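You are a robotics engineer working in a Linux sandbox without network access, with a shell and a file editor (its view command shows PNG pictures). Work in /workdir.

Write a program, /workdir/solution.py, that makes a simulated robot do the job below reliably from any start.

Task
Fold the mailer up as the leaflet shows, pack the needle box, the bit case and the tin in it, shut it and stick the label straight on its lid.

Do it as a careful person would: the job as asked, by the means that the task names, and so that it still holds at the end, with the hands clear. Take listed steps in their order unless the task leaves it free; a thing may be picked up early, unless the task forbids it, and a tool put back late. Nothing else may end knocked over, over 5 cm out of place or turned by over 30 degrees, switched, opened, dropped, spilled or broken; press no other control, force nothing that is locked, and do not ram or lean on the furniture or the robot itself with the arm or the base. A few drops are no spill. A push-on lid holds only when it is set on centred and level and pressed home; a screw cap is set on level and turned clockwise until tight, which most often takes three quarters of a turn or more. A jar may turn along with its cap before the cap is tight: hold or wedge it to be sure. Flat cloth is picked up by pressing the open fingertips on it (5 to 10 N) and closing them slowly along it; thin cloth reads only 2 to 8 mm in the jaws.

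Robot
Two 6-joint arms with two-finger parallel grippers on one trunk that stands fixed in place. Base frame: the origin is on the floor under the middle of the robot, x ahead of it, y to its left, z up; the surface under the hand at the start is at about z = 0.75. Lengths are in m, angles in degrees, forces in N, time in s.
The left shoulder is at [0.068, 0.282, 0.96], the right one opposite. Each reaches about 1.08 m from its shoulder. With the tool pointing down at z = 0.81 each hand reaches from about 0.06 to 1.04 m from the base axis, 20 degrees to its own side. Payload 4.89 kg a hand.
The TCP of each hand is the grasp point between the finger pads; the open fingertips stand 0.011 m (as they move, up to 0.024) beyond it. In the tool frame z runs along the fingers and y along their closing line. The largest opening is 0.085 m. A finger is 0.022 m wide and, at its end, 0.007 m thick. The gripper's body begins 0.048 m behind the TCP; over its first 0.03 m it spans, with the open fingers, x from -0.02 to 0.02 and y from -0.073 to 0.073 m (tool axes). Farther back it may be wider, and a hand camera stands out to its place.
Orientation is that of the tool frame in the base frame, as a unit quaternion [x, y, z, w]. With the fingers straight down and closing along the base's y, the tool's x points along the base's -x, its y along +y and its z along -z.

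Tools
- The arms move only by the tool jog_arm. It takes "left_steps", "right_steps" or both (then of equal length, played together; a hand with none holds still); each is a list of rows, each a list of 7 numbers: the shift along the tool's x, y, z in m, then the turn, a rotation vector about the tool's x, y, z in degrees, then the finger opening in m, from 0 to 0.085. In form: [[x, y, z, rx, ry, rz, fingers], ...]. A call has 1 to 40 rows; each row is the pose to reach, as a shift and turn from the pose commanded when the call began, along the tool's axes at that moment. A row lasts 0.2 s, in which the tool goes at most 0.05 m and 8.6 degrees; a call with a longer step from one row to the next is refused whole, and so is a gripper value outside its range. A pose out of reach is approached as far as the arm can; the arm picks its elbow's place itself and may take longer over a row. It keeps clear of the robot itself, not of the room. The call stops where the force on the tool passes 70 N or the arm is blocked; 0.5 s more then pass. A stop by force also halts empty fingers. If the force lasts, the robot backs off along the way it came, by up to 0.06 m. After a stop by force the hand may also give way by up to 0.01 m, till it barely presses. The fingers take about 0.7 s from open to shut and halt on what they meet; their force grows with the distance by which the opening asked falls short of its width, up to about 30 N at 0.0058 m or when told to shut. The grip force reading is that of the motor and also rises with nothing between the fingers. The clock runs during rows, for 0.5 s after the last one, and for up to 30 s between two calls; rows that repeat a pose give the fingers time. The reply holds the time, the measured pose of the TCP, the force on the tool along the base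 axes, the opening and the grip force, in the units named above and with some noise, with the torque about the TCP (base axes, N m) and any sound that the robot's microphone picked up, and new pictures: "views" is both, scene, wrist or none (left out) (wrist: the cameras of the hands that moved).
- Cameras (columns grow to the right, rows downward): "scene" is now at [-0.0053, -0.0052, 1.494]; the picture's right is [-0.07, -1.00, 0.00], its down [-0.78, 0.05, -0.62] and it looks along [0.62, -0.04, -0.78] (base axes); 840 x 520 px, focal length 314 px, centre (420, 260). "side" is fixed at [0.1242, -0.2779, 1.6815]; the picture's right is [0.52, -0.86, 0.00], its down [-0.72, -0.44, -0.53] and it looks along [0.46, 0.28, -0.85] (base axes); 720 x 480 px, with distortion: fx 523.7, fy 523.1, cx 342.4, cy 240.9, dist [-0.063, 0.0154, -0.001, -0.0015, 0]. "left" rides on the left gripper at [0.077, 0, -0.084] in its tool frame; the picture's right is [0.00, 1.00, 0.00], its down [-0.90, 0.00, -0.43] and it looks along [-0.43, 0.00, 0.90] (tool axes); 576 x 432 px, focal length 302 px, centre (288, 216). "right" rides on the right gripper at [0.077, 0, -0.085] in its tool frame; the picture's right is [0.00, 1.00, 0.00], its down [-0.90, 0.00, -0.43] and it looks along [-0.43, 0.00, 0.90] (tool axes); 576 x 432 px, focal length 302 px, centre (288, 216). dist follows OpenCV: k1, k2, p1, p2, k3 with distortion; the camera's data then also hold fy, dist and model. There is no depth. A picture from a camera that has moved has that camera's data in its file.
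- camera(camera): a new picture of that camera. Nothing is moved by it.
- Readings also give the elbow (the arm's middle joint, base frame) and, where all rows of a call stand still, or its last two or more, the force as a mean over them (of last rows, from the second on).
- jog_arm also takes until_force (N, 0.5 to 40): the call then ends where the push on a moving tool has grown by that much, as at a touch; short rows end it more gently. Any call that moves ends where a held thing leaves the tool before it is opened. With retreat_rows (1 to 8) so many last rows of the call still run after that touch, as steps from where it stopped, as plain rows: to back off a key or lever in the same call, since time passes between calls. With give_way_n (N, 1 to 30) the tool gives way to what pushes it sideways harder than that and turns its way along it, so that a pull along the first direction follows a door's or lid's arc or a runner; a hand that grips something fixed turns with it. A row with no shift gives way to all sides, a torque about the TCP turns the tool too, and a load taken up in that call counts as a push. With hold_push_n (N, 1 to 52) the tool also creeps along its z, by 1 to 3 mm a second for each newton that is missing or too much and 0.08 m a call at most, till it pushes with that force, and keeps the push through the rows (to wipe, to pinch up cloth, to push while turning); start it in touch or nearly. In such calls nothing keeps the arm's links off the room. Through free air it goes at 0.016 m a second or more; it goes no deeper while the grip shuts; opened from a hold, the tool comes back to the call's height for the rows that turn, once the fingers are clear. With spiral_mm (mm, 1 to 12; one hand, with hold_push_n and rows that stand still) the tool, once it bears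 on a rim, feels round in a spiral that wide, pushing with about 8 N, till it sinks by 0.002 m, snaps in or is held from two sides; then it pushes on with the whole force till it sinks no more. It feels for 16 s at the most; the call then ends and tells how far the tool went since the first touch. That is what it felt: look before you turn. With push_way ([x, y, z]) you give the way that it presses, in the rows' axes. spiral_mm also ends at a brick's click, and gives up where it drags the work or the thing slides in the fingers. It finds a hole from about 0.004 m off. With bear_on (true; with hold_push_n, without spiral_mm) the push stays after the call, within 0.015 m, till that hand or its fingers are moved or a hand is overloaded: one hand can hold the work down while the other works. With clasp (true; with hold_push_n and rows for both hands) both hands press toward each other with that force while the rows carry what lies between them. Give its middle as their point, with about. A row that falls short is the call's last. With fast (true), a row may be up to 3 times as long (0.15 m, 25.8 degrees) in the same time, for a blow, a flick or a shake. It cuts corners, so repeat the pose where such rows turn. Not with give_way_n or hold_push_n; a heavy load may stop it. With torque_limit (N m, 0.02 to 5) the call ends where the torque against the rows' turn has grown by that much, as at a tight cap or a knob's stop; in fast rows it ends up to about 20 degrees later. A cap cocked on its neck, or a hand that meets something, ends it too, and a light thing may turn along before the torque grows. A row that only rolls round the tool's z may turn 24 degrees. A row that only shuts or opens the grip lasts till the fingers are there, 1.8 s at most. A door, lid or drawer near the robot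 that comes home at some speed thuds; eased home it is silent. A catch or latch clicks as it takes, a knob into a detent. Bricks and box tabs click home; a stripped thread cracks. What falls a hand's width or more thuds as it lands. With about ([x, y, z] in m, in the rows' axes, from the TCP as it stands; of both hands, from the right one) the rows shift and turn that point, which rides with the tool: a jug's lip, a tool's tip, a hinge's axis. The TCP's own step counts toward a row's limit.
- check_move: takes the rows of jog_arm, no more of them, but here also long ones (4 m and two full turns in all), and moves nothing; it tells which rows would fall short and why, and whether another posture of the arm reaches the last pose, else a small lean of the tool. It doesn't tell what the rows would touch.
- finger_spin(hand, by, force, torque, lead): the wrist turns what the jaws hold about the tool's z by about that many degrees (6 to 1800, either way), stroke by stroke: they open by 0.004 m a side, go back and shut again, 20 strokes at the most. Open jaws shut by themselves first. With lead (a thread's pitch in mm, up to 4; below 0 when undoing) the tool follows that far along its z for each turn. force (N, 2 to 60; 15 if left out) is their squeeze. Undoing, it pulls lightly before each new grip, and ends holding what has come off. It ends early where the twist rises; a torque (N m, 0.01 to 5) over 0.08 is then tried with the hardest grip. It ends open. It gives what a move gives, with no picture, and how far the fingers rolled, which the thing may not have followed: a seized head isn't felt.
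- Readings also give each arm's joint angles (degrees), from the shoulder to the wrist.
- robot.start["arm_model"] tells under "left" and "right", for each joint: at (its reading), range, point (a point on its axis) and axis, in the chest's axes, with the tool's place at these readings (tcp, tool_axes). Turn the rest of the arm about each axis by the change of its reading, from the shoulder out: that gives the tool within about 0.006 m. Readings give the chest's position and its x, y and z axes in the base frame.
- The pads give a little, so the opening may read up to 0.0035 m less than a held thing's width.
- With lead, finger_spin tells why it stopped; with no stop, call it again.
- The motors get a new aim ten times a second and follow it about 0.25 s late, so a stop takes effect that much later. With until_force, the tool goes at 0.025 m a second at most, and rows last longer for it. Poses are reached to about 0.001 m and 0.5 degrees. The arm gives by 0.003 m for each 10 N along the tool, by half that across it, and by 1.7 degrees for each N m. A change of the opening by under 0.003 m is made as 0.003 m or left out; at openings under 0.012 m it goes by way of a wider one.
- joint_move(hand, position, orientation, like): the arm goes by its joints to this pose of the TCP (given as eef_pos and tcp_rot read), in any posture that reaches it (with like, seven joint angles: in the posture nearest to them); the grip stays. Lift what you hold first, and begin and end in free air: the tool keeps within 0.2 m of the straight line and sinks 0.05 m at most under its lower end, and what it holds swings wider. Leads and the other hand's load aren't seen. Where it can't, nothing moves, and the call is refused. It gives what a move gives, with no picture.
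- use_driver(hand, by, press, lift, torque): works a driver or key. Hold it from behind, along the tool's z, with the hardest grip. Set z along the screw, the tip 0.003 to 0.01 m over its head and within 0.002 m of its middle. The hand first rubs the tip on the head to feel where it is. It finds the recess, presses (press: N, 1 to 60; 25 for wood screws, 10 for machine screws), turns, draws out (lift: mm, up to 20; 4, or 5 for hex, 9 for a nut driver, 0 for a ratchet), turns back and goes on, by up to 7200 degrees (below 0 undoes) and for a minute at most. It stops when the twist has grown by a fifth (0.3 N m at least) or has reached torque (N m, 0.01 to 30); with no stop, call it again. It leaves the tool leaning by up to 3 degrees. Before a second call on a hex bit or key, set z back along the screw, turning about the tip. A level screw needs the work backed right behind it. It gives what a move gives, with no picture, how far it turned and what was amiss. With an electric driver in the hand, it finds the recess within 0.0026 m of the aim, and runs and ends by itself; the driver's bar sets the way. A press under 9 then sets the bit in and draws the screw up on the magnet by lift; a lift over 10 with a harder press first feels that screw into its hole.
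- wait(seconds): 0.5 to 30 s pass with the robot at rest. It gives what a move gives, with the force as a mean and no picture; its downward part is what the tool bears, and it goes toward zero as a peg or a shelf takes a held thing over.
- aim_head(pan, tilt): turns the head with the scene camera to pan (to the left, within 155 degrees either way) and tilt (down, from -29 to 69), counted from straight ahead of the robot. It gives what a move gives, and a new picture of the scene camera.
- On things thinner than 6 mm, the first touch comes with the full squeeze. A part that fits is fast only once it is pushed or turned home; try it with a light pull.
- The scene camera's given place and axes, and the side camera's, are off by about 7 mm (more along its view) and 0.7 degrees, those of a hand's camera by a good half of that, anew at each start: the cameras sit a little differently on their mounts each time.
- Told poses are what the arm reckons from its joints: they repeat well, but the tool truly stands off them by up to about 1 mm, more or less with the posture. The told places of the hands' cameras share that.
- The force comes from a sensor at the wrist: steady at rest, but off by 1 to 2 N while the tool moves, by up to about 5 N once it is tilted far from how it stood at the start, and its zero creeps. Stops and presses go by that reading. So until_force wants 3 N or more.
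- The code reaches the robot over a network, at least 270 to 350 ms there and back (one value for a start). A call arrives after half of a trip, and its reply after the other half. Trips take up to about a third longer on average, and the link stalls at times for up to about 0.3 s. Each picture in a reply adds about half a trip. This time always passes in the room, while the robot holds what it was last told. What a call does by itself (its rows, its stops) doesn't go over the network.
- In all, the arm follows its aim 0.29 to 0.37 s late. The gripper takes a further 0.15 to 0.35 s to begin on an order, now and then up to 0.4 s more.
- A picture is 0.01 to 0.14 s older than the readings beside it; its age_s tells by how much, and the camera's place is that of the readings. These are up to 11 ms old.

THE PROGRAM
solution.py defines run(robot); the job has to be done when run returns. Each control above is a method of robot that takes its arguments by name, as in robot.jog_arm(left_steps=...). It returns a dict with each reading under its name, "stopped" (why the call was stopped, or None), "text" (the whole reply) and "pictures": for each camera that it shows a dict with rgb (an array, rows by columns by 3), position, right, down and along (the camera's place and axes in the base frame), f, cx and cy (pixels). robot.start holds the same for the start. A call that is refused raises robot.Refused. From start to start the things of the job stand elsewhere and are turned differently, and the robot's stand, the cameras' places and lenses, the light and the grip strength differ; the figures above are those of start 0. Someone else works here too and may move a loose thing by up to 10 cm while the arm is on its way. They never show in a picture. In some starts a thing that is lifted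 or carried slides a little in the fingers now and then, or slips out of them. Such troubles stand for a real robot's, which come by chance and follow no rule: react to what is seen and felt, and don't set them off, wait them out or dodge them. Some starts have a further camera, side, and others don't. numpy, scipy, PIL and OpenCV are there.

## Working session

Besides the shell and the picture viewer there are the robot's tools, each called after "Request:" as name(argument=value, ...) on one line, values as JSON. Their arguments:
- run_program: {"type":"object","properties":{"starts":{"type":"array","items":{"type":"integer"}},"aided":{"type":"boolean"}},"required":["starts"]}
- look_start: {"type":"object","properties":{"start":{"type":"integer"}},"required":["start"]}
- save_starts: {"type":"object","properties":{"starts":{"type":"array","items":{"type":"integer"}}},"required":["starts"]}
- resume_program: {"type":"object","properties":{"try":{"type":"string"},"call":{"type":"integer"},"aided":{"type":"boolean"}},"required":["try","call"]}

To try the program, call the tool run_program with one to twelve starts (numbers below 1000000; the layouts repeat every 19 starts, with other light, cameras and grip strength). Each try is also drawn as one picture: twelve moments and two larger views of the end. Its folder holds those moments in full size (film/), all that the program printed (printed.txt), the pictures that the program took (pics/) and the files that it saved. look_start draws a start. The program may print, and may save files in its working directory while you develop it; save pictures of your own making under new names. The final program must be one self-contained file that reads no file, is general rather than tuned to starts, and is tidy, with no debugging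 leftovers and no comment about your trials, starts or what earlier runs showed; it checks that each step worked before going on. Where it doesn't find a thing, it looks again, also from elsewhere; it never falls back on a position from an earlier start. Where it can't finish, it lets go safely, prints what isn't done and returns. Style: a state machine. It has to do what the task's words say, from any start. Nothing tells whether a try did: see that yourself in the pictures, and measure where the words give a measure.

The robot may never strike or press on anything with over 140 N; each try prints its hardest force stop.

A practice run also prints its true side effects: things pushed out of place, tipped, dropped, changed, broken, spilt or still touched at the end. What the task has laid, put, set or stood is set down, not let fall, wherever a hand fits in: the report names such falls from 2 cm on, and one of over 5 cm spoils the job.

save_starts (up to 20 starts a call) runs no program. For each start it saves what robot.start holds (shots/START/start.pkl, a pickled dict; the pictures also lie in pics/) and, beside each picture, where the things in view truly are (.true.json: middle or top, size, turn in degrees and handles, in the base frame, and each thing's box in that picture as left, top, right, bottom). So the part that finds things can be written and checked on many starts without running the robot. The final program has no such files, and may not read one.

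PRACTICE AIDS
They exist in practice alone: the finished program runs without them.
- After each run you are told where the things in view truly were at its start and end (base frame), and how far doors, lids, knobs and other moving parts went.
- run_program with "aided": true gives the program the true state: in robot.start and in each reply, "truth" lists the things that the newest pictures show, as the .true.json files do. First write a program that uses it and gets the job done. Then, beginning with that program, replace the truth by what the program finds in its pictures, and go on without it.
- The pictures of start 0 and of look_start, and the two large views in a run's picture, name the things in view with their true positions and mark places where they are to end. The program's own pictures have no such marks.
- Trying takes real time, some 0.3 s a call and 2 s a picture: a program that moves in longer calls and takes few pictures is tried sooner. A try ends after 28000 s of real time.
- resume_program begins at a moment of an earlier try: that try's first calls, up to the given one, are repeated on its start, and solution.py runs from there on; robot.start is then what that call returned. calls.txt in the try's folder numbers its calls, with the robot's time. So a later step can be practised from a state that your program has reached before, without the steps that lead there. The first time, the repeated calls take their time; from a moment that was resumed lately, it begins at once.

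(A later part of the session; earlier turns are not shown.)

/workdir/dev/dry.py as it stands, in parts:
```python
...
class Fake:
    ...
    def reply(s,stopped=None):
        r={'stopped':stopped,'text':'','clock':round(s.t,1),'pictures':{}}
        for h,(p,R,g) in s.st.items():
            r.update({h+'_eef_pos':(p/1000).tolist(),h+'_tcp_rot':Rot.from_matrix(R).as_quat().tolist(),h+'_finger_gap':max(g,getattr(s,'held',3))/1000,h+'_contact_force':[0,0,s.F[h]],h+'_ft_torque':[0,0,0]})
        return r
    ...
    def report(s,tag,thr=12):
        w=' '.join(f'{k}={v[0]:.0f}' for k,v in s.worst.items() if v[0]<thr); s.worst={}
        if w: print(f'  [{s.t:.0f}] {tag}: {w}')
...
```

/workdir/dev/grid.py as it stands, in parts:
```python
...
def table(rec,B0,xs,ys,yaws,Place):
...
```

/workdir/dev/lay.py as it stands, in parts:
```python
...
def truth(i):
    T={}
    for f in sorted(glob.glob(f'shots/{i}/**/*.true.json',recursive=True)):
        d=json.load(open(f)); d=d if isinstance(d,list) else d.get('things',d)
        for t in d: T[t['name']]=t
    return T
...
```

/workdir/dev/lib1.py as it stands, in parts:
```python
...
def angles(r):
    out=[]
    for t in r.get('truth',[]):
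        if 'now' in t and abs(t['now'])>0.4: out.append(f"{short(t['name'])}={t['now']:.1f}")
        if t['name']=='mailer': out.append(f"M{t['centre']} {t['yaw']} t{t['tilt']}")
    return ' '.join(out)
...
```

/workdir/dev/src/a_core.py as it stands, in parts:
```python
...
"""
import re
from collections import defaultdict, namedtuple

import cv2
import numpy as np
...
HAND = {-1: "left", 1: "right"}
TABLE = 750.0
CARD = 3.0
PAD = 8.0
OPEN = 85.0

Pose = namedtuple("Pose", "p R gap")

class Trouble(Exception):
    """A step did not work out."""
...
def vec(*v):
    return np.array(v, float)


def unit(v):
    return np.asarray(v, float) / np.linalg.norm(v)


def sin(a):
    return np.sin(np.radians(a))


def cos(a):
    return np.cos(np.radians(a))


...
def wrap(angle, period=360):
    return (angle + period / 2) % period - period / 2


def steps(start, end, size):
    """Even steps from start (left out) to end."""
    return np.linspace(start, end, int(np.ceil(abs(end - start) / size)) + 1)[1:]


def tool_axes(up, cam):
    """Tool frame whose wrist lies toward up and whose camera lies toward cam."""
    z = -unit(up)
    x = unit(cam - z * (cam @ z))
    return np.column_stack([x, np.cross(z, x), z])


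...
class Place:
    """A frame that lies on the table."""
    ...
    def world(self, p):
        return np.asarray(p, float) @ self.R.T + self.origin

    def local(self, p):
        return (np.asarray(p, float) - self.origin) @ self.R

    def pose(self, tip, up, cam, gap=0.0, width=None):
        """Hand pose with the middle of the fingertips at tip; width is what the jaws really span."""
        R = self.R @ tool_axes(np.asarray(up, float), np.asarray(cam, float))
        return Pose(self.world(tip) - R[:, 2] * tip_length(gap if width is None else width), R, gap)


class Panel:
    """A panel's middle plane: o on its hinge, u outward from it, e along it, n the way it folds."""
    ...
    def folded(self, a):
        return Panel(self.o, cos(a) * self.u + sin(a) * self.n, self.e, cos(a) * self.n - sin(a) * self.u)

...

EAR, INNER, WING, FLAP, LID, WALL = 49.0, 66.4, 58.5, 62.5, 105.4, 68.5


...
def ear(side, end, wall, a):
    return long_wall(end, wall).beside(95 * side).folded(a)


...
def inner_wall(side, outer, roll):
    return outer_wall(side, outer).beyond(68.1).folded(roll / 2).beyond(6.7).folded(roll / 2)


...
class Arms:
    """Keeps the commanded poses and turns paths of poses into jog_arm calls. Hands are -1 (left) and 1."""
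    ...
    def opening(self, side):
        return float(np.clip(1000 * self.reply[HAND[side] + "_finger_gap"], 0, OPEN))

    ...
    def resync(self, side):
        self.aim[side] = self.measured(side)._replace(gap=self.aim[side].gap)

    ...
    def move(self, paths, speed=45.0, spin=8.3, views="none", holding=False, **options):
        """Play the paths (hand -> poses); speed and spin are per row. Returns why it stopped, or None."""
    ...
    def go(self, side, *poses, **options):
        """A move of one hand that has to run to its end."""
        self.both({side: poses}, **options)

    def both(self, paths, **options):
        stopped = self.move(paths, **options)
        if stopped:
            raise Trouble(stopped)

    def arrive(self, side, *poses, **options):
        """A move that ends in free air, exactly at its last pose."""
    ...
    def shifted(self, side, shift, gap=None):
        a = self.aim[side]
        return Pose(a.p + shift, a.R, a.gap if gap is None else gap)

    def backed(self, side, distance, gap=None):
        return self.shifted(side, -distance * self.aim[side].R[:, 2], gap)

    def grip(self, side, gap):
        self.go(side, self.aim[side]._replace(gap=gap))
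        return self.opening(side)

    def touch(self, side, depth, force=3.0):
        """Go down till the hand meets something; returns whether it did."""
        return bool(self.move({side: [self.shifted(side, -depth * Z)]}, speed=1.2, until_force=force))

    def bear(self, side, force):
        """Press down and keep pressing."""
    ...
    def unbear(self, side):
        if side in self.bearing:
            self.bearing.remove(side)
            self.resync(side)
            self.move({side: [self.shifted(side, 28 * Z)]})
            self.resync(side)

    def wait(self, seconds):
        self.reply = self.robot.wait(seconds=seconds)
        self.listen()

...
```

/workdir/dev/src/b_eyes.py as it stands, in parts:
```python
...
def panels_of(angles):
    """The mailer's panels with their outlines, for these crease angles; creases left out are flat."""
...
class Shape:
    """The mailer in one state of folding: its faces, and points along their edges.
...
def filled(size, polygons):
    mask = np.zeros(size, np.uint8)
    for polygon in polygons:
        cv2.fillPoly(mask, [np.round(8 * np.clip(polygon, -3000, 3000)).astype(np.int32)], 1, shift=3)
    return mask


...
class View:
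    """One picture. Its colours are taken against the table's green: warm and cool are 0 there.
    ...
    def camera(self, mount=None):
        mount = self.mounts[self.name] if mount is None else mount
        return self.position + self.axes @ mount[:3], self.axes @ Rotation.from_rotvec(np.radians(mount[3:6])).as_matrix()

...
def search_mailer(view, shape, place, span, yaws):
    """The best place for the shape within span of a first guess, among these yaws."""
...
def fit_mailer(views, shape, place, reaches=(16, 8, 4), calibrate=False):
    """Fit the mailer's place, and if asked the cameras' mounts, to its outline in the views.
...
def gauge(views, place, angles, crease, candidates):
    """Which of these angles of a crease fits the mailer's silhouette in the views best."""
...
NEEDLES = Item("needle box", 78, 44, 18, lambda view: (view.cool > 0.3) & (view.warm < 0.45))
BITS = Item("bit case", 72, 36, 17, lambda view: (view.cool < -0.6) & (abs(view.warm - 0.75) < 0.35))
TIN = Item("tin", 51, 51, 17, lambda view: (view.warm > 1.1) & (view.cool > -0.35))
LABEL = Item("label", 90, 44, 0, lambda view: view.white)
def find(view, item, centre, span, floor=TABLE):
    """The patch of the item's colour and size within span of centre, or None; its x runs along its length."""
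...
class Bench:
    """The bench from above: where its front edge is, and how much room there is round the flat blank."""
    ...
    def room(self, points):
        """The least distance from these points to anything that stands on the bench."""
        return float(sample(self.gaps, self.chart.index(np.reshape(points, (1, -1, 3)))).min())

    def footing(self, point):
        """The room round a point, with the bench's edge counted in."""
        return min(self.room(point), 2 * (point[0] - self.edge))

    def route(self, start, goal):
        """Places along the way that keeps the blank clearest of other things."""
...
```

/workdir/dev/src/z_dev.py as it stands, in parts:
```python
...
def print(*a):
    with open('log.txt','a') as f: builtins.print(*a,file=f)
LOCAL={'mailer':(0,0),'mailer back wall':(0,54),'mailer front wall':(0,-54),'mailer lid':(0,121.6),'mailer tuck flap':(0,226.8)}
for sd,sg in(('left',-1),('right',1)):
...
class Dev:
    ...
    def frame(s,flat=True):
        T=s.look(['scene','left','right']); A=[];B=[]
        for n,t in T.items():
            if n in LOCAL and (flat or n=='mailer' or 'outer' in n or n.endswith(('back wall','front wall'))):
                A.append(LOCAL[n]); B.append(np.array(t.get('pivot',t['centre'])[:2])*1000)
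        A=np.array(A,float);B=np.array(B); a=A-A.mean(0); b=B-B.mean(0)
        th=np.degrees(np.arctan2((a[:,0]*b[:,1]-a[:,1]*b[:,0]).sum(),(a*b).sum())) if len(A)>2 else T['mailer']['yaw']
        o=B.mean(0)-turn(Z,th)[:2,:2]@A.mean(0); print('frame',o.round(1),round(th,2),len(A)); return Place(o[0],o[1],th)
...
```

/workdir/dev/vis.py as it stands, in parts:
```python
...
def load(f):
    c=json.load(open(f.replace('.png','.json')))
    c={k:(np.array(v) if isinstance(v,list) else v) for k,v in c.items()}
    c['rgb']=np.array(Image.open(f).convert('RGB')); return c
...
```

View /tmp/m.png

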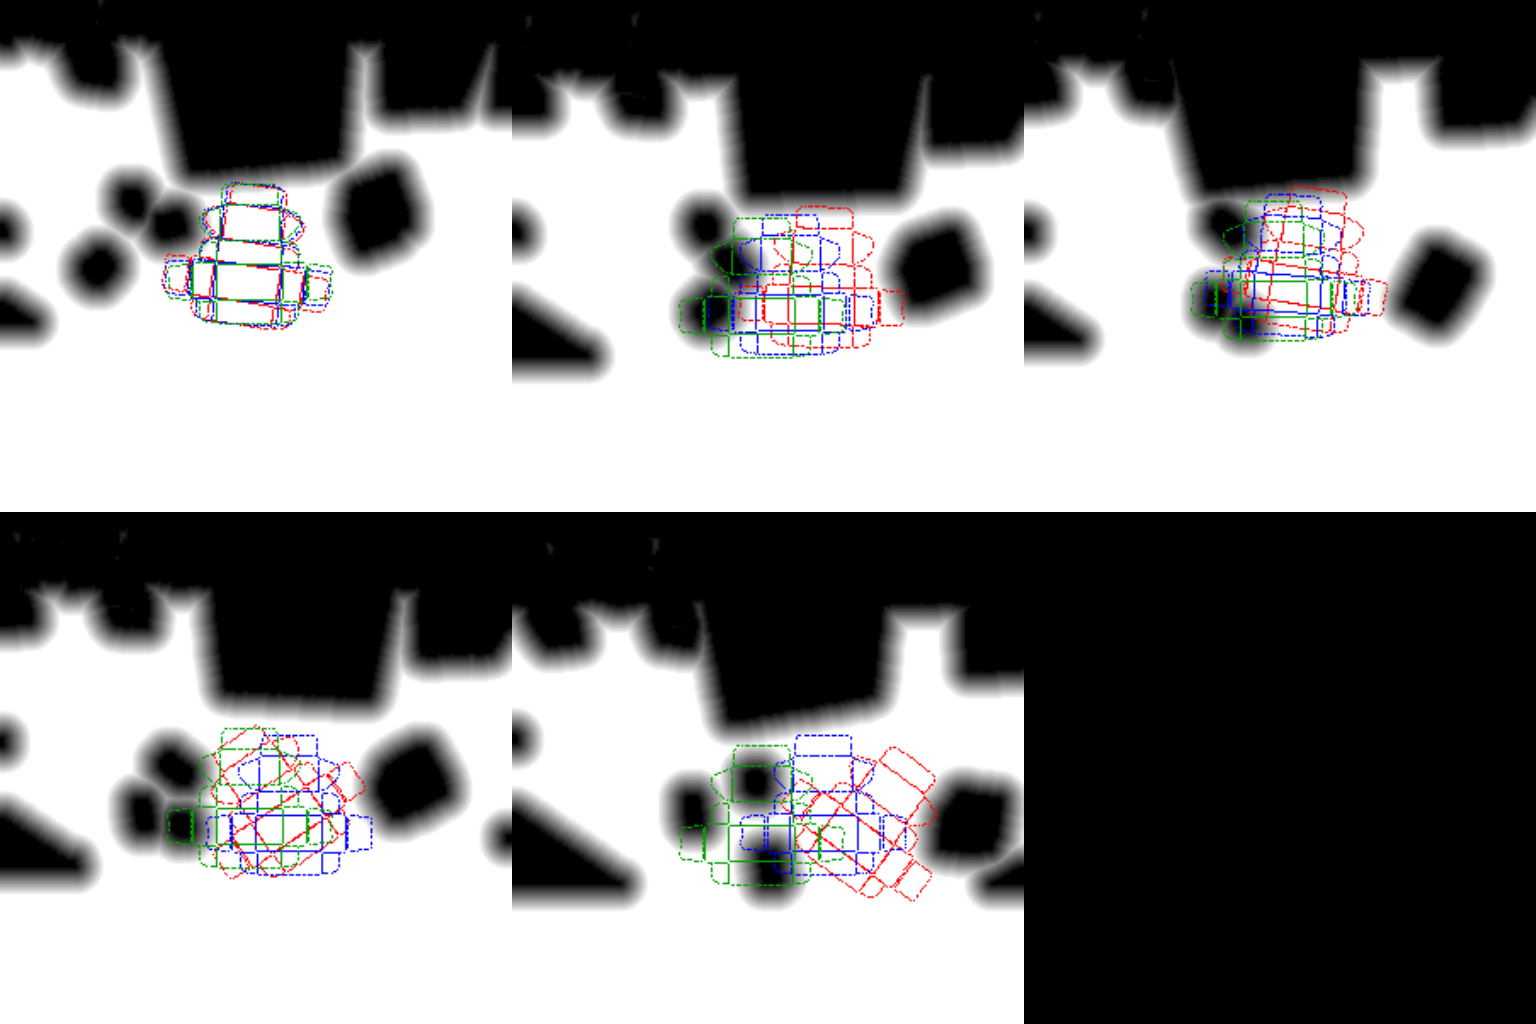

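```bash
cd /workdir && cat >> dev/src/b_eyes.py <<'E'


class Watcher:
    """Keeps track of the mailer: self.box is its frame and self.angles holds its creases."""

    def __init__(self, robot):
        self.robot, self.arms = robot, Arms(robot)
        self.mounts, self.angles, self.box = defaultdict(lambda: np.zeros(7)), {}, None

    def view(self, name):
        return View(name, self.robot.camera(camera=name)["pictures"][name], self.mounts)

    def views(self):
        """New pictures from the head and from the hands that are up."""
        return [self.view("scene")] + [self.view(HAND[side]) for side in HAND if self.arms.tip(side)[2] > TABLE + 150]

    def sight(self, views):
        """The mailer's place in the views; it is searched for if it is not where it was."""
        shape = Shape(self.angles)
        place, share = fit_mailer(views, shape, self.box)
        if share < 0.8:
            guess = search_mailer(views[0], shape, self.box, 150, self.box.yaw + np.arange(-45, 46, 3))
            place, share = max((place, share), fit_mailer(views, shape, guess), key=lambda fit: fit[1])
        self.note(f"sight {share:.2f}", place=place)
        if share < 0.55:
            raise Trouble("the mailer is not in sight")
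        return place

    def locate(self):
        views = self.views()
        self.box = self.sight(views)
        return views

    def confirm(self):
        """Make sure that the mailer has stayed where it was last seen."""
        place, before = self.sight(self.views()), self.box
        if place.offset(before) > 7:
            self.box = place
            raise Trouble("the mailer has moved")

    def measure(self, crease, candidates):
        """Find the mailer again and the angle of one of its creases."""
        self.angles[crease] = UNKNOWN
        views = self.locate()
        self.angles[crease] = gauge(views, self.box, self.angles, crease, candidates)
        self.box = self.sight(views)
        self.note(f"gauge {crease} {self.angles[crease]}")
        return self.angles[crease]

    def note(self, text, side=None, place=None):
        pass
E
python3 - <<'E'
p='/workdir/dev/src/a_core.py'; s=open(p).read()
s=s.replace('''import re
from collections import defaultdict, namedtuple
''','''import re
from collections import defaultdict, namedtuple
from functools import partial
''')
s=s.replace('''OPEN = 85.0
''','''OPEN = 85.0
UNKNOWN = float("nan")
''')
s=s.replace('''    def pose(self, tip, up''','''    def offset(self, other, period=360):
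        """How far apart two places are; a degree counts as 2 mm."""
        return np.linalg.norm([*(self.origin - other.origin)[:2], 2 * wrap(self.yaw - other.yaw, period)])

    def pose(self, tip, up''')
open(p,'w').write(s)
E
cat > dev/src/c_fold.py <<'E'


# ---------------------------------------------------------------- hand work

class Folder(Watcher):
    """The hand work on the mailer, all in its frame."""

    def rest_pose(self, side):
        """Out of the way, with the hand's camera on the mailer."""
        return self.box.pose(vec(225 * side, -10, 190), vec(0.35 * side, 0, 1), -Y, self.arms.aim[side].gap)

    def withdraw(self, poses):
        """Lift the hands out of the work and take them to these poses."""
        arms = self.arms
        for side in poses:
            arms.unbear(side)
        arms.both({side: [arms.shifted(side, max(0, TABLE + 135 - arms.aim[side].p[2]) * Z), pose]
                   for side, pose in poses.items()})

    def retire(self, *sides):
        self.withdraw({side: self.rest_pose(side) for side in sides or HAND})

    def stand_back(self):
        """Give the head a free view of the bench."""
        self.withdraw({side: Place(500, -600 * side, 0).pose(250 * Z, Z, -X, OPEN) for side in HAND})

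    def slide(self, way, diagonal):
        """Stand the fingertips in two opposite notches of the flat blank and take it along the way."""
        arms = self.arms

        def poses(*stations):
            return {side: [place.pose(side * vec(NOTCH[0] + slack, diagonal * (NOTCH[1] + slack), 0) + z * Z, Z, -Y)
                           for place, slack, z in stations] for side in HAND}

        arms.both(poses((self.box, 7, 120), (self.box, 7, 28)))
        self.confirm()
        arms.both(poses((self.box, 7, 0.6)), until_force=6)
        arms.both(poses((self.box, 0, 0.6), *[(place, 0, 0.6) for place in way]), speed=12, spin=3)
        self.box = way[-1]
        self.note("slid", 1)
        arms.both(poses((self.box, 5, 0.6), (self.box, 5, 30)), speed=10)
        self.retire()

    def hold(self, side, spot, up, cam, gap, force=40, height=CARD):
        """Press the mailer to the table with the fingertips."""
        low = height + 4 + 11 * np.hypot(*unit(up)[:2])
        self.arms.arrive(side, *[self.box.pose(vec(*spot, z), up, cam, gap) for z in (120, 85)])
        self.arms.go(side, self.box.pose(vec(*spot, low), up, cam, gap), until_force=12)
        self.confirm()
        self.arms.bear(side, force)

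    def hold_inside(self, side):
        self.hold(side, (41 * side, -5), Z, side * X - Y, 20)

    def pinch_pose(self, panel, r, t, slant, cam, gap=0.0, place=None):
        """Jaws on both faces of a panel, their tips at (r, t), the hand slanted in its plane."""
        up = cos(slant) * panel.u + sin(slant) * panel.e
        across = cam * (cos(slant) * panel.e - sin(slant) * panel.u)
        return (place or self.box).pose(panel.at(r, t), up, across, gap, max(gap, CARD))

    def push_pose(self, panel, r, t, up, cam):
        """Shut fingertips against the outer face of a panel."""
        R = tool_axes(up, cam)
        reach = 11 * abs(panel.n @ R[:, 0]) + 6.5 * abs(panel.n @ R[:, 1])
        return self.box.pose(panel.at(r, t, -CARD / 2 - reach), up, cam)

    def pry(self, side, panel_at, length, t):
        """Raise a flat panel by pressing the back of the fingers on its edge and following its arc."""
        arms, flat = self.arms, panel_at(0)

        def against(a, squeeze, floor):
            return self.box.pose(panel_at(a).at(length - squeeze, t, -CARD / 2) + 5.3 * flat.u + floor * Z, Z, -Y)

        arms.arrive(side, against(0, -6, 100), against(0, -6, 14), against(0, -6, 3))
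        if not arms.touch(side, 9):
            raise Trouble("no table under the fingers")
        floor = self.box.local(arms.tip(side))[2] - 0.2
        arc = [against(0, s, floor) for s in (-1, 1, 3, 5, 5)]
        arc += [against(a, np.interp(a, (0, 15, 38, 62), (5, 6, 6, 2)), floor - np.interp(a, (38, 62, 90), (0, 4, 12)))
                for a in (1, 2.5, 4.5, *steps(4.5, 50, 3.5), *steps(50, 96, 6))]
        arms.go(side, *arc, *[arc[-1]] * 4)
        self.note(f"pried {floor:.1f}", side)
        arms.go(side, arms.shifted(side, self.box.R @ (length * flat.u - 8 * Z)), speed=15)

    def seize(self, side, pose, wide, overlap):
        """Slip the jaws over a free panel and shut them; pose(gap) is where they are to hold it."""
        arms = self.arms

        def short(distance, gap):
            there = pose(gap)
            return there._replace(p=there.p - distance * there.R[:, 2])

        arms.arrive(side, short(overlap + 16, wide))
        self.note("to seize", side)
        arms.go(side, short(3, wide), until_force=10)
        arms.go(side, *[short(3, 12)] * 4, pose(12), pose(0))
        if not 1.0 < arms.grip(side, 0) < 6:
            raise Trouble("the panel is not between the jaws")

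    def raise_wall(self, side, end):
        """Take a long wall by an ear and fold it far over, so that it springs back to upright."""
        arms = self.arms

        def pose(a, gap=0.0):
            bent = np.interp(a, (0, 30, 90, 127, 150), (48, 36, 0, -14, -32))
            return self.pinch_pose(ear(side, end, a, bent), 18, 26, 30, 1, gap)

        self.hold(-side, (-10 * side, 82 * end), Z - 0.45 * side * X, -side * X, 24)
        self.angles["ear", side, end] = UNKNOWN
        self.pry(side, partial(ear, side, end, 0), EAR, 27)
        self.seize(side, partial(pose, 0), 36, 40)
        self.retire(-side)
        self.angles["wall", end] = UNKNOWN
        arms.go(side, *map(pose, steps(0, 151, 6)))
        arms.wait(8)
        self.note("wall over", side)
        arms.go(side, *map(pose, steps(151, 88, 7)))
        arms.go(side, *[pose(88, 30)] * 3)
        arms.go(side, arms.backed(side, 55))

    def fold_ear(self, side, end):
        """Sweep an ear round against its wall with a low fingertip; it springs back to square."""
        def pose(a):
            up = vec(0.77 * side, 0.3 * end * min(0, cos(a + 20)), 0.62)
            return self.push_pose(ear(side, end, 88, a), 35, 17, up, -Y)

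        arms, first = self.arms, pose(-42)
        self.angles["ear", side, end] = UNKNOWN
        arms.arrive(side, first._replace(p=first.p + self.box.R @ vec(50 * side, 0, 70)), first)
        arms.go(side, *map(pose, steps(-42, 168, 8.5)))
        arms.wait(3)
        self.note("ear over", side)
        arms.go(side, *map(pose, steps(168, 60, 14)))
        arms.go(side, arms.shifted(side, self.box.R @ vec(45 * side, 0, 85)))

    def square_wall(self, side, end):
        """Draw a long wall upright by its folded ear, till the ear stands on the base."""
        arms = self.arms

        def pose(a, gap=0.0):
            return self.pinch_pose(ear(side, end, a, 90), 28, 46, 78 - 16 * end, -end, gap)

        self.seize(side, partial(pose, 80), 26, 24)
        arms.move({side: [pose(a) for a in steps(80, 93, 1.3)]}, until_force=5)
        arms.grip(side, 22)
        arms.go(side, arms.backed(side, 42))
        self.angles.update({("ear", side, end): 90, ("wall", end): 88})

    def raise_side(self, side):
        """Crease the foot of a side wall; it is left leaning outward."""
        arms = self.arms

        def pose(outer, roll, gap=0.0):
            return self.pinch_pose(inner_wall(side, outer, roll), 38, 0, 0, -1, gap)

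        self.angles["roll", side] = UNKNOWN
        self.pry(side, partial(inner_wall, side, 0), INNER, 0)
        self.seize(side, partial(pose, 0, 48), 46, 31)
        self.angles["outer", side] = UNKNOWN
        arms.go(side, *[pose(a, np.interp(a, (0, 30, 80), (48, 22, 8))) for a in steps(0, 80, 6)])
        arms.go(side, *[pose(a, np.interp(a, (40, 80), (22, 8))) for a in steps(80, 42, 8)], *[pose(42, 22, 36)] * 3)
        arms.go(side, arms.backed(side, 45))
        self.note("side let go", side)

    def roll_side(self, side):
        """One finger rolls the inner wall over the ears while the other backs the outer wall."""
        arms = self.arms

        def pose(outer, roll, lean, gap=None, off=0.0):
            panel = inner_wall(side, outer, roll)
            up, across = sin(lean) * side * X + cos(lean) * Z, cos(lean) * side * X - sin(lean) * Z
            finger = panel.at(45, 0, -CARD / 2 - PAD / 2 * abs(panel.n @ across) - off)
            if gap is None:
                gap = (99.8 + np.interp(roll, (90, 125), (6, 0)) - side * finger[0]) / cos(lean) - PAD / 2
            return self.box.pose(finger + (gap + PAD) / 2 * across, up, -Y, gap)

        start = pose(42, 22, 42, 0, 22)
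        arms.arrive(side, start._replace(p=start.p + self.box.R @ vec(25 * side, 0, 30)), start)
        arms.go(side, *[pose(a, np.interp(a, (42, 90), (22, 40)), np.interp(a, (42, 90), (42, 22)),
                             np.interp(a, (50, 90), (0, 56))) for a in steps(37, 90, 4)])
        arms.go(side, *[pose(90, b, 20, 60) for b in steps(40, 85, 6)])
        self.note("rolled 85", side)
        arms.go(side, *[pose(90, b, np.interp(b, (100, 170), (20, 0))) for b in steps(85, 175, 5)])
        self.note("rolled", side)

    def seat_tabs(self, side):
        """The inner fingertip edges the tabs toward their slots; after each bit the palm presses the wall's top."""
        arms, before = self.arms, self.arms.clicks

        def pose(x, z):
            return self.box.pose(vec(x * side, 30, z), vec(min(0, 95.5 - x) * side, -36, 68), -Y, 16)

        arms.go(side, pose(94, 26), pose(94, 18), speed=8, spin=5)
        for x in (*np.arange(95.0, 103.0, 0.7), *np.arange(93.95, 103.0, 0.7)):
            arms.go(side, *[pose(x, 18)] * 3, pose(x, 10), *[pose(x, 2)] * 3)
            self.note(f"peck {x:.1f}", side)
            if arms.clicks > before:
                break
        arms.go(side, *[pose(95, 20)] * 2, speed=8)
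        arms.grip(side, 30)
        arms.go(side, arms.backed(side, 80))
        if arms.clicks == before:
            raise Trouble("the tabs did not click home")
        self.angles.update({("outer", side): 90, ("roll", side): 180})

    def fold_wing(self, side):
        """Sweep a wing round against the lid; it springs back to square."""
        def pose(a):
            return self.push_pose(wing(side, a), 40, 42, vec(0.82 * side, 0.35 * min(0, cos(a + 20)), 0.57), -Y)

        arms, first = self.arms, pose(-16)
        self.angles["wing", side] = UNKNOWN
        arms.arrive(side, first._replace(p=first.p + self.box.R @ vec(70 * side, 0, 25)), first)
        arms.go(side, *map(pose, steps(-16, 170, 7.8)))
        arms.wait(3)
        arms.go(side, *map(pose, steps(170, 60, 14)))
        arms.go(side, arms.shifted(side, self.box.R @ vec(60 * side, 0, 40)))

    def hold_rim(self, side):
        """Press on the outer edge of a side wall's top, clear of the lid's way."""
        self.hold(side, (104.5 * side, 0), vec(0.4 * side, 0, 1), side * X, 56, 30, 65)

    def fold_flap(self, side):
        """Press on the flap's edge and lead it down along its arc."""
        def pose(a, squeeze):
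            edge = flap(a).at(FLAP - squeeze, 0, -CARD / 2)
            return self.box.pose(edge + np.interp(a, (0, 80, 110), (-1, 3, -2)) * Y, vec(0.2 * side, 0, 1), -Y)

        arms = self.arms
        self.angles["flap"] = UNKNOWN
        arms.arrive(side, pose(0, -45)._replace(p=self.rest_pose(side).p + 95 * Z), pose(0, -45), pose(0, -10))
        arms.go(side, *[pose(a, np.interp(a, (0, 6, 30, 70), (2, 4, 4, 0))) for a in steps(0, 108, 3.3)], speed=5)
        self.note("flap over", side)
        arms.go(side, arms.shifted(side, 75 * Z), speed=15)

    def fold_lid(self, side):
        """Break the lid's crease from behind."""
        def pose(a):
            return self.push_pose(lid(a), 88, 0, vec(0.15 * side, 0, 1), side * X)

        arms, first = self.arms, pose(-9)
        self.angles["lid"] = UNKNOWN
        arms.arrive(side, first._replace(p=self.rest_pose(side).p + 80 * Z), first._replace(p=first.p + 95 * Z), first)
        arms.go(side, *map(pose, steps(-9, 62, 4)))
        arms.go(side, *map(pose, steps(62, 30, 8)))
        arms.go(side, arms.shifted(side, 45 * Z))
        self.note("lid let go", side)

    def shut_lid(self, side):
        """One finger leads the lid down while the other tucks the flap in behind the front wall."""
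        arms = self.arms

        def straddle(a, bent, rise=0.0):
            back, front = lid(a).at(LID - 24, 0, -CARD / 2), flap(bent, a).at(30, 0, -CARD / 2)
            up = unit(np.cross(front - back, X))
            return self.box.pose((back + front) / 2 + rise * up, up, side * X, np.linalg.norm(front - back))

        def press(a):
            lean = np.interp(a, (68, 86), (22, 0))
            tip = lid(a).at(LID - 24, 0, -CARD / 2) - 30 * vec(0, cos(lean), sin(lean))
            return self.box.pose(tip, vec(0, -sin(lean), cos(lean)), side * X, 60)

        arms.arrive(side, straddle(42, 62, 45), straddle(42, 62, 20))
        arms.go(side, straddle(42, 62), speed=5)
        arms.go(side, *[straddle(46, b) for b in steps(62, 120, 4)], *[straddle(46, 120)] * 2)
        self.note("flap in", side)
        arms.go(side, *[straddle(a, np.interp(a, (58, 68), (120, 112))) for a in steps(46, 68, 2)])
        self.note("lid 68", side)
        arms.go(side, *[press(68)] * 3, *map(press, steps(68, 86, 2)), speed=4, spin=3)
        arms.touch(side, 14, 10)
        arms.wait(10)
        self.note("lid home", side)
        arms.go(side, arms.shifted(side, 60 * Z), speed=6)
E
cat > dev/src/d_pack.py <<'E'


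class Packer(Folder):
    """The left hand's work with the things to be packed."""

    def __init__(self, robot):
        super().__init__(robot)
        self.places, self.load = {}, None

    def seek(self, item):
        """Look for a thing on the bench: with the head, then with the left hand from several places."""
        self.stand_back()
        place = find(self.view("scene"), item, vec(600, 300), 350)
        for spot in (vec(520, 620), vec(740, 620), vec(740, 330), vec(520, 330), vec(520, 40)):
            if place is None:
                self.arms.go(-1, Place(*spot, 0).pose(300 * Z, Z, -X, OPEN))
                place = find(self.view("left"), item, spot, 230)
        if place is None:
            raise Trouble(f"the {item.name} is not in sight")
        return place

    @staticmethod
    def grip_pose(item, place, z, gap=0.0):
        """Jaws across the width of a thing, leaning away from the lid once it is in the box."""
        return place.pose(z * Z, Z - 0.12 * X, -X, gap, item.width)

    def pick(self, item, z, attempt):
        """Close in on a thing by the hand's camera and grip it with the fingertips z above the table."""
        arms, wide = self.arms, item.width + (22, 14, 28)[attempt % 3]
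        place = self.places.pop(item, None) or self.seek(item)
        for height in (130, 45, 45, 45, 45):
            arms.arrive(-1, self.grip_pose(item, place, height, wide))
            before, place = place, find(self.view("left"), item, place.origin, 130)
            self.note(f"saw {item.name}", place=place)
            if place is None:
                raise Trouble(f"the {item.name} is not where it was")
            yaw = (0, 50, -50)[attempt % 3] if item is TIN else place.yaw
            place = Place(*place.origin[:2], yaw if height > 45 else before.yaw + wrap(yaw - before.yaw, 180))
            if height == 45 and place.offset(before) < 8:
                break
        arms.go(-1, self.grip_pose(item, place, 28, wide))
        arms.go(-1, self.grip_pose(item, place, z, wide), until_force=8)
        if abs(arms.grip(-1, 0) - item.width + 1) > 5:
            raise Trouble(f"the {item.name} is not between the jaws")
        self.load = item, place, z
        self.carry(arms.shifted(-1, 23 * Z), speed=12)

    def carry(self, *poses, speed=28):
        item = self.load[0]
        self.arms.go(-1, *poses, holding=True, speed=speed, spin=6)
        if self.arms.opening(-1) < item.width - 8:
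            raise Trouble(f"the {item.name} has slipped out")

    def lower(self, place, z, clearance):
        """Let the load down till it stands, at the lowest with the fingertips at z, and let go of it."""
        arms, item = self.arms, self.load[0]
        arms.move({-1: [self.grip_pose(item, place, z)]}, speed=2.5, holding=True, until_force=3.5)
        self.note(f"set {item.name}", -1)
        arms.grip(-1, item.width + clearance)
        self.load = None
        arms.go(-1, arms.shifted(-1, 26 * Z), speed=12)

    def set_down(self, place):
        item, _, z = self.load
        self.carry(self.grip_pose(item, place, z + 23), self.grip_pose(item, place, z + 9))
        self.lower(place, z - 2, 18)
        self.places[item] = place

    def put_in(self, x, z):
        """Carry the load low to the box, over its wall and down to its floor at x."""
        item, _, depth = self.load

        def at(x):
            return Place(*self.box.world(vec(x, 3, 0))[:2], self.box.yaw + 90)

        self.carry(*[self.grip_pose(item, at(u), depth + height)
                     for u, height in ((-215, 23), (-165, 82), (x, 82), (x, 26))])
        self.lower(at(x), z, 4)

    def inside(self, item):
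        """Look into the box; where the thing lies in it, or None."""
        self.arms.arrive(-1, self.arms.shifted(-1, max(0, TABLE + 125 - self.arms.aim[-1].p[2]) * Z),
                         self.box.pose(vec(0, 0, 125), Z - 0.12 * Y, -Y, 50))
        place = find(self.view("left"), item, self.box.origin, 90, TABLE + CARD)
        self.note(f"inside {item.name}", place=place)
        spot = place and self.box.local(place.origin)[:2]
        return spot if place and (abs(spot) < (80, 45)).all() else None

    def push_aside(self, item, spot, x):
        """Shove a thing from its spot along the floor of the box to x, with the back of the shut fingers."""
        arms, behind = self.arms, np.sign(x) * (item.width / 2 + 12.5)
        start = spot[0] - behind - 4 * np.sign(x)

        def pose(u, z):
            return self.box.pose(vec(u, spot[1], z), Z - 0.12 * Y, -Y)

        arms.go(-1, *[pose(start, 110)] * 2, pose(start, 30))
        arms.go(-1, pose(start, 9), until_force=6)
        arms.go(-1, *[pose(x - behind, 9)] * 2, speed=4)
        arms.go(-1, pose(x - behind - 6 * np.sign(x), 10), speed=4)
E
cat > dev/src/e_label.py <<'E'


class Labeller(Packer):
    """The work with the label: the right hand carries it, the left one presses it on."""

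    def __init__(self, robot):
        super().__init__(robot)
        self.feeder, self.slant = None, 0.0

    def label_pose(self, label, gap=0.0, rise=0.0, back=0.0, aside=0.0, shift=0.0):
        """Jaws on the overhanging corner at the right end of a label; that end is bent up between them."""
        end = Panel(vec(27 + shift, 0, rise), X, Y, Z).folded(45)
        pose = self.pinch_pose(Panel(end.at(0, 0, aside), end.u, end.e, end.n), 5, -14, self.slant, -1, gap, label)
        return pose._replace(p=pose.p - back * pose.R[:, 2])

    @staticmethod
    def find_label(view, centre, span, z):
        """The label's frame, with its x toward the robot's right, or None."""
        place = find(view, LABEL, centre, span, z)
        return place and Place(*place.origin[:2], wrap(place.yaw + 90, 180) - 90, z)

    def label_on_lid(self):
        self.arms.arrive(-1, self.box.pose(vec(0, -5, 160), Z, -Y, OPEN))
        label = self.find_label(self.view("left"), self.box.origin, 70, TABLE + SHUT)
        self.note("label on lid", place=label)
        return label

    def take_label(self, label):
        arms, pose = self.arms, partial(self.label_pose, label)
        self.slant = float(np.clip(-25 - 0.8 * (label.yaw + 90), -35, 0))
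        arms.arrive(1, pose(32, 50, 50), pose(32, 0, 40, -10))
        arms.go(1, pose(32, 0, 2, -10), until_force=6)
        arms.go(1, *[pose(14, 0, 2, -6)] * 3, pose(14, 2, 1, -3), pose(14, 4, 1, -2))
        arms.grip(1, 0)
        self.note("label pinched", 1)
        arms.go(1, pose(0, 14), speed=3)
        arms.go(1, pose(0, 72), speed=6)
        self.note("label lifted", 1)

    def lay_label(self):
        """Land the label's hanging end in its place, lower the rest about it, pin it down and let go."""
        arms, spot = self.arms, Place(*self.box.world(vec(20, 0, 0))[:2], self.box.yaw, TABLE + SHUT)

        def pose(rise):
            return self.label_pose(spot, 0, rise, shift=np.sqrt(77 ** 2 - min(rise, 59) ** 2) - 77)

        arms.arrive(1, pose(74), speed=20, spin=4)
        self.note("label over lid", 1)
        arms.go(1, *map(pose, steps(74, 8, 3)))
        self.note("label laid", 1)
        self.dab(spot, (-32, -12))
        arms.go(1, *[self.label_pose(spot, 14, 8, 0, 7)] * 4)
        arms.go(1, arms.shifted(1, 30 * spot.R[:, 0]), speed=2)
        self.note("drawn off", 1)
        arms.go(1, arms.backed(1, 60))

    def dab(self, label, spots):
        """Press the label on at these points along it."""
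        for x in spots:
            self.arms.arrive(-1, *[label.pose(vec(x, 0, z), vec(-0.25, 0, 1), -X, 18) for z in (30, 7)])
            self.arms.bear(-1, 8)
            self.note(f"pressed {x}", -1)
            self.arms.unbear(-1)
E
cat > dev/src/f_job.py <<'E'


# ---------------------------------------------------------------- the state machine

class Job(Labeller):
    """One method for each state. It does its step and checks it; it may name another state to go on with."""

    def __init__(self, robot):
        super().__init__(robot)
        self.attempt = 0

    def survey(self):
        """Find the blank and the label, and work out the cameras' errors from several views of the blank."""
        self.mounts.clear()
        self.stand_back()
        self.robot.aim_head(pan=(8, 0, 15, -8)[self.attempt % 4], tilt=52)
        views, flat = [self.view("scene")], Shape({})
        guess = search_mailer(views[0], flat, Place(600, 0, 0), 300, np.arange(-180, 180, 3))
        guess, share = fit_mailer(views, flat, guess)
        if share < 0.55:
            raise Trouble("the mailer is not in sight")
        square = Place(*guess.origin[:2], -90)
        for y, a in ((-20, 0), (40, 65), (110, 125)):
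            self.arms.both({side: [square.pose(vec(150 * side, y, 175), Z, vec(side * sin(a), -cos(a), 0), OPEN)]
                            for side in HAND})
            views += map(self.view, HAND.values())
        self.box, share = fit_mailer(views, flat, guess, (20, 10, 5, 3), calibrate=True)
        self.note(f"calibrated {share:.2f}", place=self.box)
        if share < 0.85:
            raise Trouble("the views of the mailer do not agree")
        self.feeder = self.find_label(views[0], vec(650, -350), 300, TABLE + FEEDER)
        if self.feeder is None:
            raise Trouble("the label is not in sight")

    def overview(self):
        """A free view of the bench, its map, and the place where both hands have room to fold."""
        self.stand_back()
        scene = self.view("scene")
        bench = Bench(scene, self.sight([scene]))
        y = max(120, self.feeder.world(61 * Y)[1] + 380)
        return scene, bench, Place(np.clip(bench.edge + 120, 465, 660), y, -90)

    def clear(self):
        scene, bench, goal = self.overview()
        limit = max(goal.origin[1], self.box.origin[1]) + 375
        for item in NEEDLES, BITS, TIN:
            self.places[item] = find(scene, item, vec(600, 300), 350) or self.seek(item)
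        near = [item for item in (NEEDLES, BITS, TIN) if self.places[item].origin[1] < limit]
        if not near:
            return None
        item = near[self.attempt // 2 % len(near)]
        spots = [vec(x, y, TABLE) for x in np.arange(bench.edge + 75, 800, 10) for y in limit + np.arange(35, 190, 15)]
        spot = min(spots, key=lambda spot: 50 * max(0, 65 - bench.room(spot)) + 2 * spot[1]
                   + np.linalg.norm(spot - self.places[item].origin))
        self.pick(item, 6, self.attempt)
        self.set_down(Place(*spot[:2], 0))
        return "clear"

    def square(self):
        _, bench, goal = self.overview()
        self.retire()
        self.locate()
        if self.box.offset(goal) > 12:
            way = bench.route(self.box, goal)
            self.slide(way, max(HAND, key=lambda diagonal: min(
                bench.footing(place.world(side * vec(NOTCH[0], diagonal * NOTCH[1], 0)))
                for place in (self.box, *way) for side in HAND)))
            self.locate()
        if self.box.offset(goal) > 22:
            raise Trouble("the blank did not follow")

    def wall(self, end):
        self.locate()
        self.raise_wall(-end, end)
        self.retire()
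        self.angles.update({("ear", side, end): -15 for side in HAND})
        if not 65 < self.measure(("wall", end), range(0, 121, 4)) < 110:
            raise Trouble("the wall does not stand")

    def ears(self, side):
        self.locate()
        self.hold_inside(-side)
        for end in -1, 1:
            if self.angles["ear", side, end] != 90:
                self.fold_ear(side, end)
        for end in -1, 1:
            self.square_wall(side, end)
        self.retire()

    def side(self, side):
        self.locate()
        self.hold_inside(-side)
        if ("outer", side) not in self.angles:
            self.raise_side(side)
        self.roll_side(side)
        self.seat_tabs(side)
        self.retire()
        if self.measure(("outer", side), range(0, 101, 10)) < 80:
            raise Trouble("the side wall has sprung back")

    def pack(self, item, grip, drop, goal):
        """Grip is the fingertips' height on the thing; it is set down at drop along the box and pushed to goal."""
        self.locate()
        spot = self.inside(item) if self.attempt else None
        if spot is None:
            self.retire(-1)
            self.pick(item, grip, self.attempt)
            self.put_in(drop, grip + 1 if drop != goal else 19)
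            spot = self.inside(item)
        if spot is not None and drop != goal:
            self.push_aside(item, spot, goal)
            spot = self.inside(item)
        self.retire()
        if spot is None:
            raise Trouble(f"the {item.name} is not in the box")

    def wing(self, side):
        self.locate()
        self.hold(-side, (2, 2), vec(-0.3 * side, -0.25, 1), -Y, 0, 30, CARD + TIN.height)
        self.fold_wing(side)
        self.retire()
        if self.measure(("wing", side), range(0, 121, 5)) < 75:
            raise Trouble("the wing has sprung back")

    def flap(self):
        self.locate()
        self.hold_rim(1)
        self.fold_flap(-1)
        self.arms.go(-1, self.rest_pose(-1)._replace(p=self.rest_pose(-1).p + 60 * Z))
        self.retire()
        if self.measure("flap", range(0, 101, 5)) < 35:
            raise Trouble("the flap has sprung back")

    def lid(self):
        self.locate()
        self.hold_rim(1)
        if "lid" not in self.angles:
            self.fold_lid(-1)
        self.shut_lid(-1)
        self.retire()
        self.angles["flap"] = 88
        if self.measure("lid", range(10, 95, 3)) < 84:
            raise Trouble("the lid does not stay shut")

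    def label(self):
        self.locate()
        self.arms.arrive(1, self.feeder.pose(vec(0, 0, 110), Z, -Y, OPEN))
        label = self.find_label(self.view("right"), self.feeder.origin, 60, TABLE + FEEDER)
        self.note("saw label", place=label)
        if label is None:
            if self.label_on_lid():
                return None
            self.stand_back()
            self.feeder = self.find_label(self.view("scene"), vec(650, -350), 300, TABLE + FEEDER) or self.feeder
            raise Trouble("the label is not on the feeder")
        self.take_label(label)
        self.arms.go(-1, self.box.pose(vec(-170, -40, 160), vec(-0.25, 0, 1), -X, 18))
        self.lay_label()
        self.retire()

    def smooth(self):
        self.locate()
        label = self.label_on_lid()
        if label is None:
            raise Trouble("the label is not on the lid")
        self.dab(label, (-33, -16, 0, 16, 33))
        self.retire()
        if self.measure("lid", range(10, 95, 3)) < 84:
            raise Trouble("the lid has come open")

    def let_go(self):
        """Put down what is carried, open the jaws, back them off and lift the hands out of the work."""
        arms = self.arms
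        for side in HAND:
            arms.resync(side)
        if self.load and arms.opening(-1) > self.load[0].width - 8:
            item, place, z = self.load
            if arms.tip(-1)[2] > TABLE + 45 or np.linalg.norm(self.box.local(arms.tip(-1))[:2]) < 100:
                self.carry(arms.shifted(-1, (TABLE + z + 82 - arms.tip(-1)[2]) * Z), self.grip_pose(item, place, z + 82))
            self.set_down(place)
        self.load = None
        for side in HAND:
            if side not in arms.bearing and arms.tip(side)[2] < TABLE + 150:
                gap = arms.opening(side) + 12 if arms.opening(side) > 1 else 0
                arms.move({side: [arms.aim[side]._replace(gap=min(gap, OPEN))] * 3 + [arms.backed(side, 50, min(gap, OPEN))]},
                          speed=15)
        self.retire() if self.box else self.stand_back()


State = namedtuple("State", "goal action then")
STATES = {
    "survey": State("find the mailer and the label", Job.survey, "clear"),
    "clear": State("move the things out of the way", Job.clear, "square"),
    "square": State("slide the blank to a free place", Job.square, "front wall"),
    "front wall": State("raise the front wall", partial(Job.wall, end=-1), "back wall"),
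    "back wall": State("raise the back wall", partial(Job.wall, end=1), "left ears"),
    "left ears": State("fold the left ears in", partial(Job.ears, side=-1), "right ears"),
    "right ears": State("fold the right ears in", partial(Job.ears, side=1), "right side"),
    "right side": State("roll and lock the right wall", partial(Job.side, side=1), "left side"),
    "left side": State("roll and lock the left wall", partial(Job.side, side=-1), "needles"),
    "needles": State("pack the needle box", partial(Job.pack, item=NEEDLES, grip=6, drop=-22, goal=-53), "bits"),
    "bits": State("pack the bit case", partial(Job.pack, item=BITS, grip=6, drop=26, goal=57), "tin"),
    "tin": State("pack the tin", partial(Job.pack, item=TIN, grip=8, drop=4, goal=4), "right wing"),
    "right wing": State("fold the lid's right wing", partial(Job.wing, side=1), "left wing"),
    "left wing": State("fold the lid's left wing", partial(Job.wing, side=-1), "flap"),
    "flap": State("fold the tuck flap", Job.flap, "lid"),
    "lid": State("shut the lid", Job.lid, "label"),
    "label": State("lay the label on the lid", Job.label, "smooth"),
    "smooth": State("press the label on", Job.smooth, None),
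}
ATTEMPTS, STEPS = 4, 60


def work(job, state):
    """Run the states. After a trouble the hands let go and the state begins anew. Returns the state left undone."""
    for _ in range(STEPS):
        if state is None or job.attempt == ATTEMPTS:
            break
        job.note(f"STATE {state}")
        try:
            state, job.attempt = STATES[state].action(job) or STATES[state].then, 0
        except (Trouble, job.robot.Refused) as trouble:
            print(f"Could not {STATES[state].goal}: {trouble}")
            job.note("trouble", -1)
            job.attempt += 1
            try:
                job.let_go()
            except (Trouble, job.robot.Refused) as trouble:
                print(f"Could not get the hands clear: {trouble}")
    return state


def run(robot):
    state = work(Job(robot), "survey")
    if state is None:
        print("The mailer is folded, packed, shut and labelled.")
    while state:
        print(f"Not done: {STATES[state].goal}")
        state = STATES[state].then
E
python3 - <<'E'
p='/workdir/dev/src/a_core.py'; s=open(p).read()
s=s.replace('''EAR, INNER, WING, FLAP, LID, WALL = 49.0, 66.4, 58.5, 62.5, 105.4, 68.5
''','''EAR, INNER, WING, FLAP, LID, WALL = 49.0, 66.4, 58.5, 62.5, 105.4, 68.5  # the panels' lengths
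NOTCH = (154.0, 69.0)  # where shut fingertips fit between an ear and a side wall of the blank
SHUT, FEEDER = 70.0, 76.0  # the heights of the shut lid and of the label on its feeder
''')
open(p,'w').write(s)
E
```

```text
(no output)
```

```bash
cd /workdir && cat > dev/d4.py <<'E'
"""Dry run of the whole state machine with fake vision."""
import sys,glob,inspect; sys.path.insert(0,'dev')
from dry import *
from lay import truth
from scipy.spatial import cKDTree
from PIL import Image
import json
exec(''.join(open(f).read() for f in sorted(glob.glob('/workdir/dev/src/[a-y]_*.py'))))
RealBench=Bench; RealView=View
def cloud(angles,box):
    P=[]
    for pn,o in panels_of(angles):
        if np.isnan(pn.u).any() or np.isnan(pn.o).any(): continue
        o=np.array(o,np.float32); g=np.mgrid[0:200:4,-100:101:4].reshape(2,-1).T.astype(float)
        m=filled((210,220),[o[:,::-1]+(105,2)]); g=g[m[(g[:,0]+2).astype(int),(g[:,1]+105).astype(int)]>0]
        P.append(pn.o+g[:,:1]*pn.u+g[:,1:]*pn.e)
    return cKDTree(box.world(np.vstack(P)))
class R(Fake):
    job=None; key=None; panels=False
    def aim_head(s,**k): return s.reply()
    def check(s,hs):
        Fake.check(s,hs); j=s.job
        if not s.panels or not j.box: return
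        key=(str(sorted(map(str,j.angles.items()))),j.box.yaw,tuple(j.box.origin))
        if key!=s.key: s.key=key; s.tree=cloud(j.angles,j.box)
        for h in hs:
            P=s.bod[h]; d=s.tree.query(P[:,:3],distance_upper_bound=90)[0]-P[:,3]-1.5
            s.low(h[0]+':card',d[P[:,4]==0].min()+6)
            if s.free: s.low(h[0]+':pad',d[P[:,4]==1].min()+7)
    def jog_arm(s,**k):
        st=[f for f in inspect.stack(0)[1:9]]; names=[f.function for f in st]; s.free='withdraw' in names or 'arrive' in names
        r=Fake.jog_arm(s,**k)
        f=[f for f in st if f.function not in('move','go','both','arrive','withdraw','retire','carry','grip','touch','bear')]
        s.report(f'{s.state} {f[0].function}:{f[0].lineno}'+(f'<{f[1].function}' if len(f)>1 else ''),THR)
        if 'seat_tabs' in names: r['heard']='click'
        return r
class D(Job):
    def view(s,name):
        class V: pass
        v=V(); v.name=name; return v
    def sight(s,v): return s.box
    def measure(s,crease,c):
        s.angles[crease]={'wall':84,'outer':90,'wing':95,'flap':56,'lid':91}[crease[0] if type(crease)==tuple else crease]; return s.angles[crease]
    def note(s,t,side=None,place=None):
        r=s.robot
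        if t.startswith('STATE'): r.state=t[6:]
        if t.startswith('saw'): r.held={'n':43,'b':35,'t':50,'l':0.5}[t[4]]
        if t.startswith('set'): r.held=3
    def set_down(s,p): W[s.load[0].name]=p; Job.set_down(s,p)
    def put_in(s,x,z): W[s.load[0].name]=Place(*s.box.world(vec(x,3,0))[:2],0); Job.put_in(s,x,z)
    def lay_label(s): Job.lay_label(s); W['label']=Place(*s.box.world(vec(20,0,0))[:2],s.box.yaw)
def find(v,item,c,span,floor=TABLE): p=W[item.name]; return Place(*p.origin[:2],wrap(p.yaw,180),floor)
def search_mailer(*a): return W['mailer']
def fit_mailer(v,sh,p,*a,**k): return p,1
THR=int(sys.argv[1]); 
for st in map(int,sys.argv[3:]):
    T=truth(st); W={n:Place(t['centre'][0]*1000,t['centre'][1]*1000,t['yaw']) for n,t in T.items()}
    import pickle; S=pickle.load(open(f'shots/{st}/start.pkl','rb'))
    v=RealView('scene',S['pictures']['scene'],defaultdict(lambda:np.zeros(7)))
    def Bench(_,blank):
        b=RealBench(v,W['mailer']); c=b.chart.points; L=W['label']; q=abs(L.local(c)[...,:2]-(0,61))-60
        g=np.linalg.norm(np.maximum(q,0),axis=2); g=np.minimum(g,np.maximum(b.edge+445-c[...,0],np.maximum(c[...,1]-300,0)))
        for n in('tin','bit case','needle box'): g=np.minimum(g,np.maximum(np.linalg.norm((c-W[n].origin)[...,:2],axis=2)-38,0))
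        b.gaps=g; r.obst['leaflet']=(vec(b.edge+445+60,50,880),np.eye(3),vec(60,250,130)); return b
    r=R(S); r.panels=sys.argv[2]=='p'; j=r.job=D(r); L=W['label']; r.obst['.feeder']=(L.world(vec(0,61,37)),L.R,vec(60,59,37))
    print('##',st); print('  end',work(j,'survey'),round(r.t),j.box.origin)
E
time python3 dev/d4.py 10 p 15 2>&1 | tail -120
```

```text
Traceback (most recent call last):
  File "/workdir/dev/d4.py", line 57, in <module>
    T=truth(st); W={n:Place(t['centre'][0]*1000,t['centre'][1]*1000,t['yaw']) for n,t in T.items()}
                            ~^^^^^^^^^^
KeyError: 'centre'
real	0m0.693s
user	0m0.708s
sys	0m0.060s
```

```bash
cd /workdir && sed -i "s/for n,t in T.items()}$/for n,t in T.items() if 'centre' in t and 'yaw' in t}/" dev/d4.py && time python3 dev/d4.py 10 p 15 2>&1 | tail -120
```

```text
## 15
  [369] right side seat_tabs:814<side: r:card=5
  [425] left side seat_tabs:814<side: l:card=5
  [539] left wing hold:666<wing: r:pad=5
  [561] left wing wing:1176<work: r:pad=4
  [679] label lay_label:1044<lay_label: arms=10
  end None 717 [625. 120. 750.]
real	0m7.368s
user	0m7.327s
sys	0m0.112s
```

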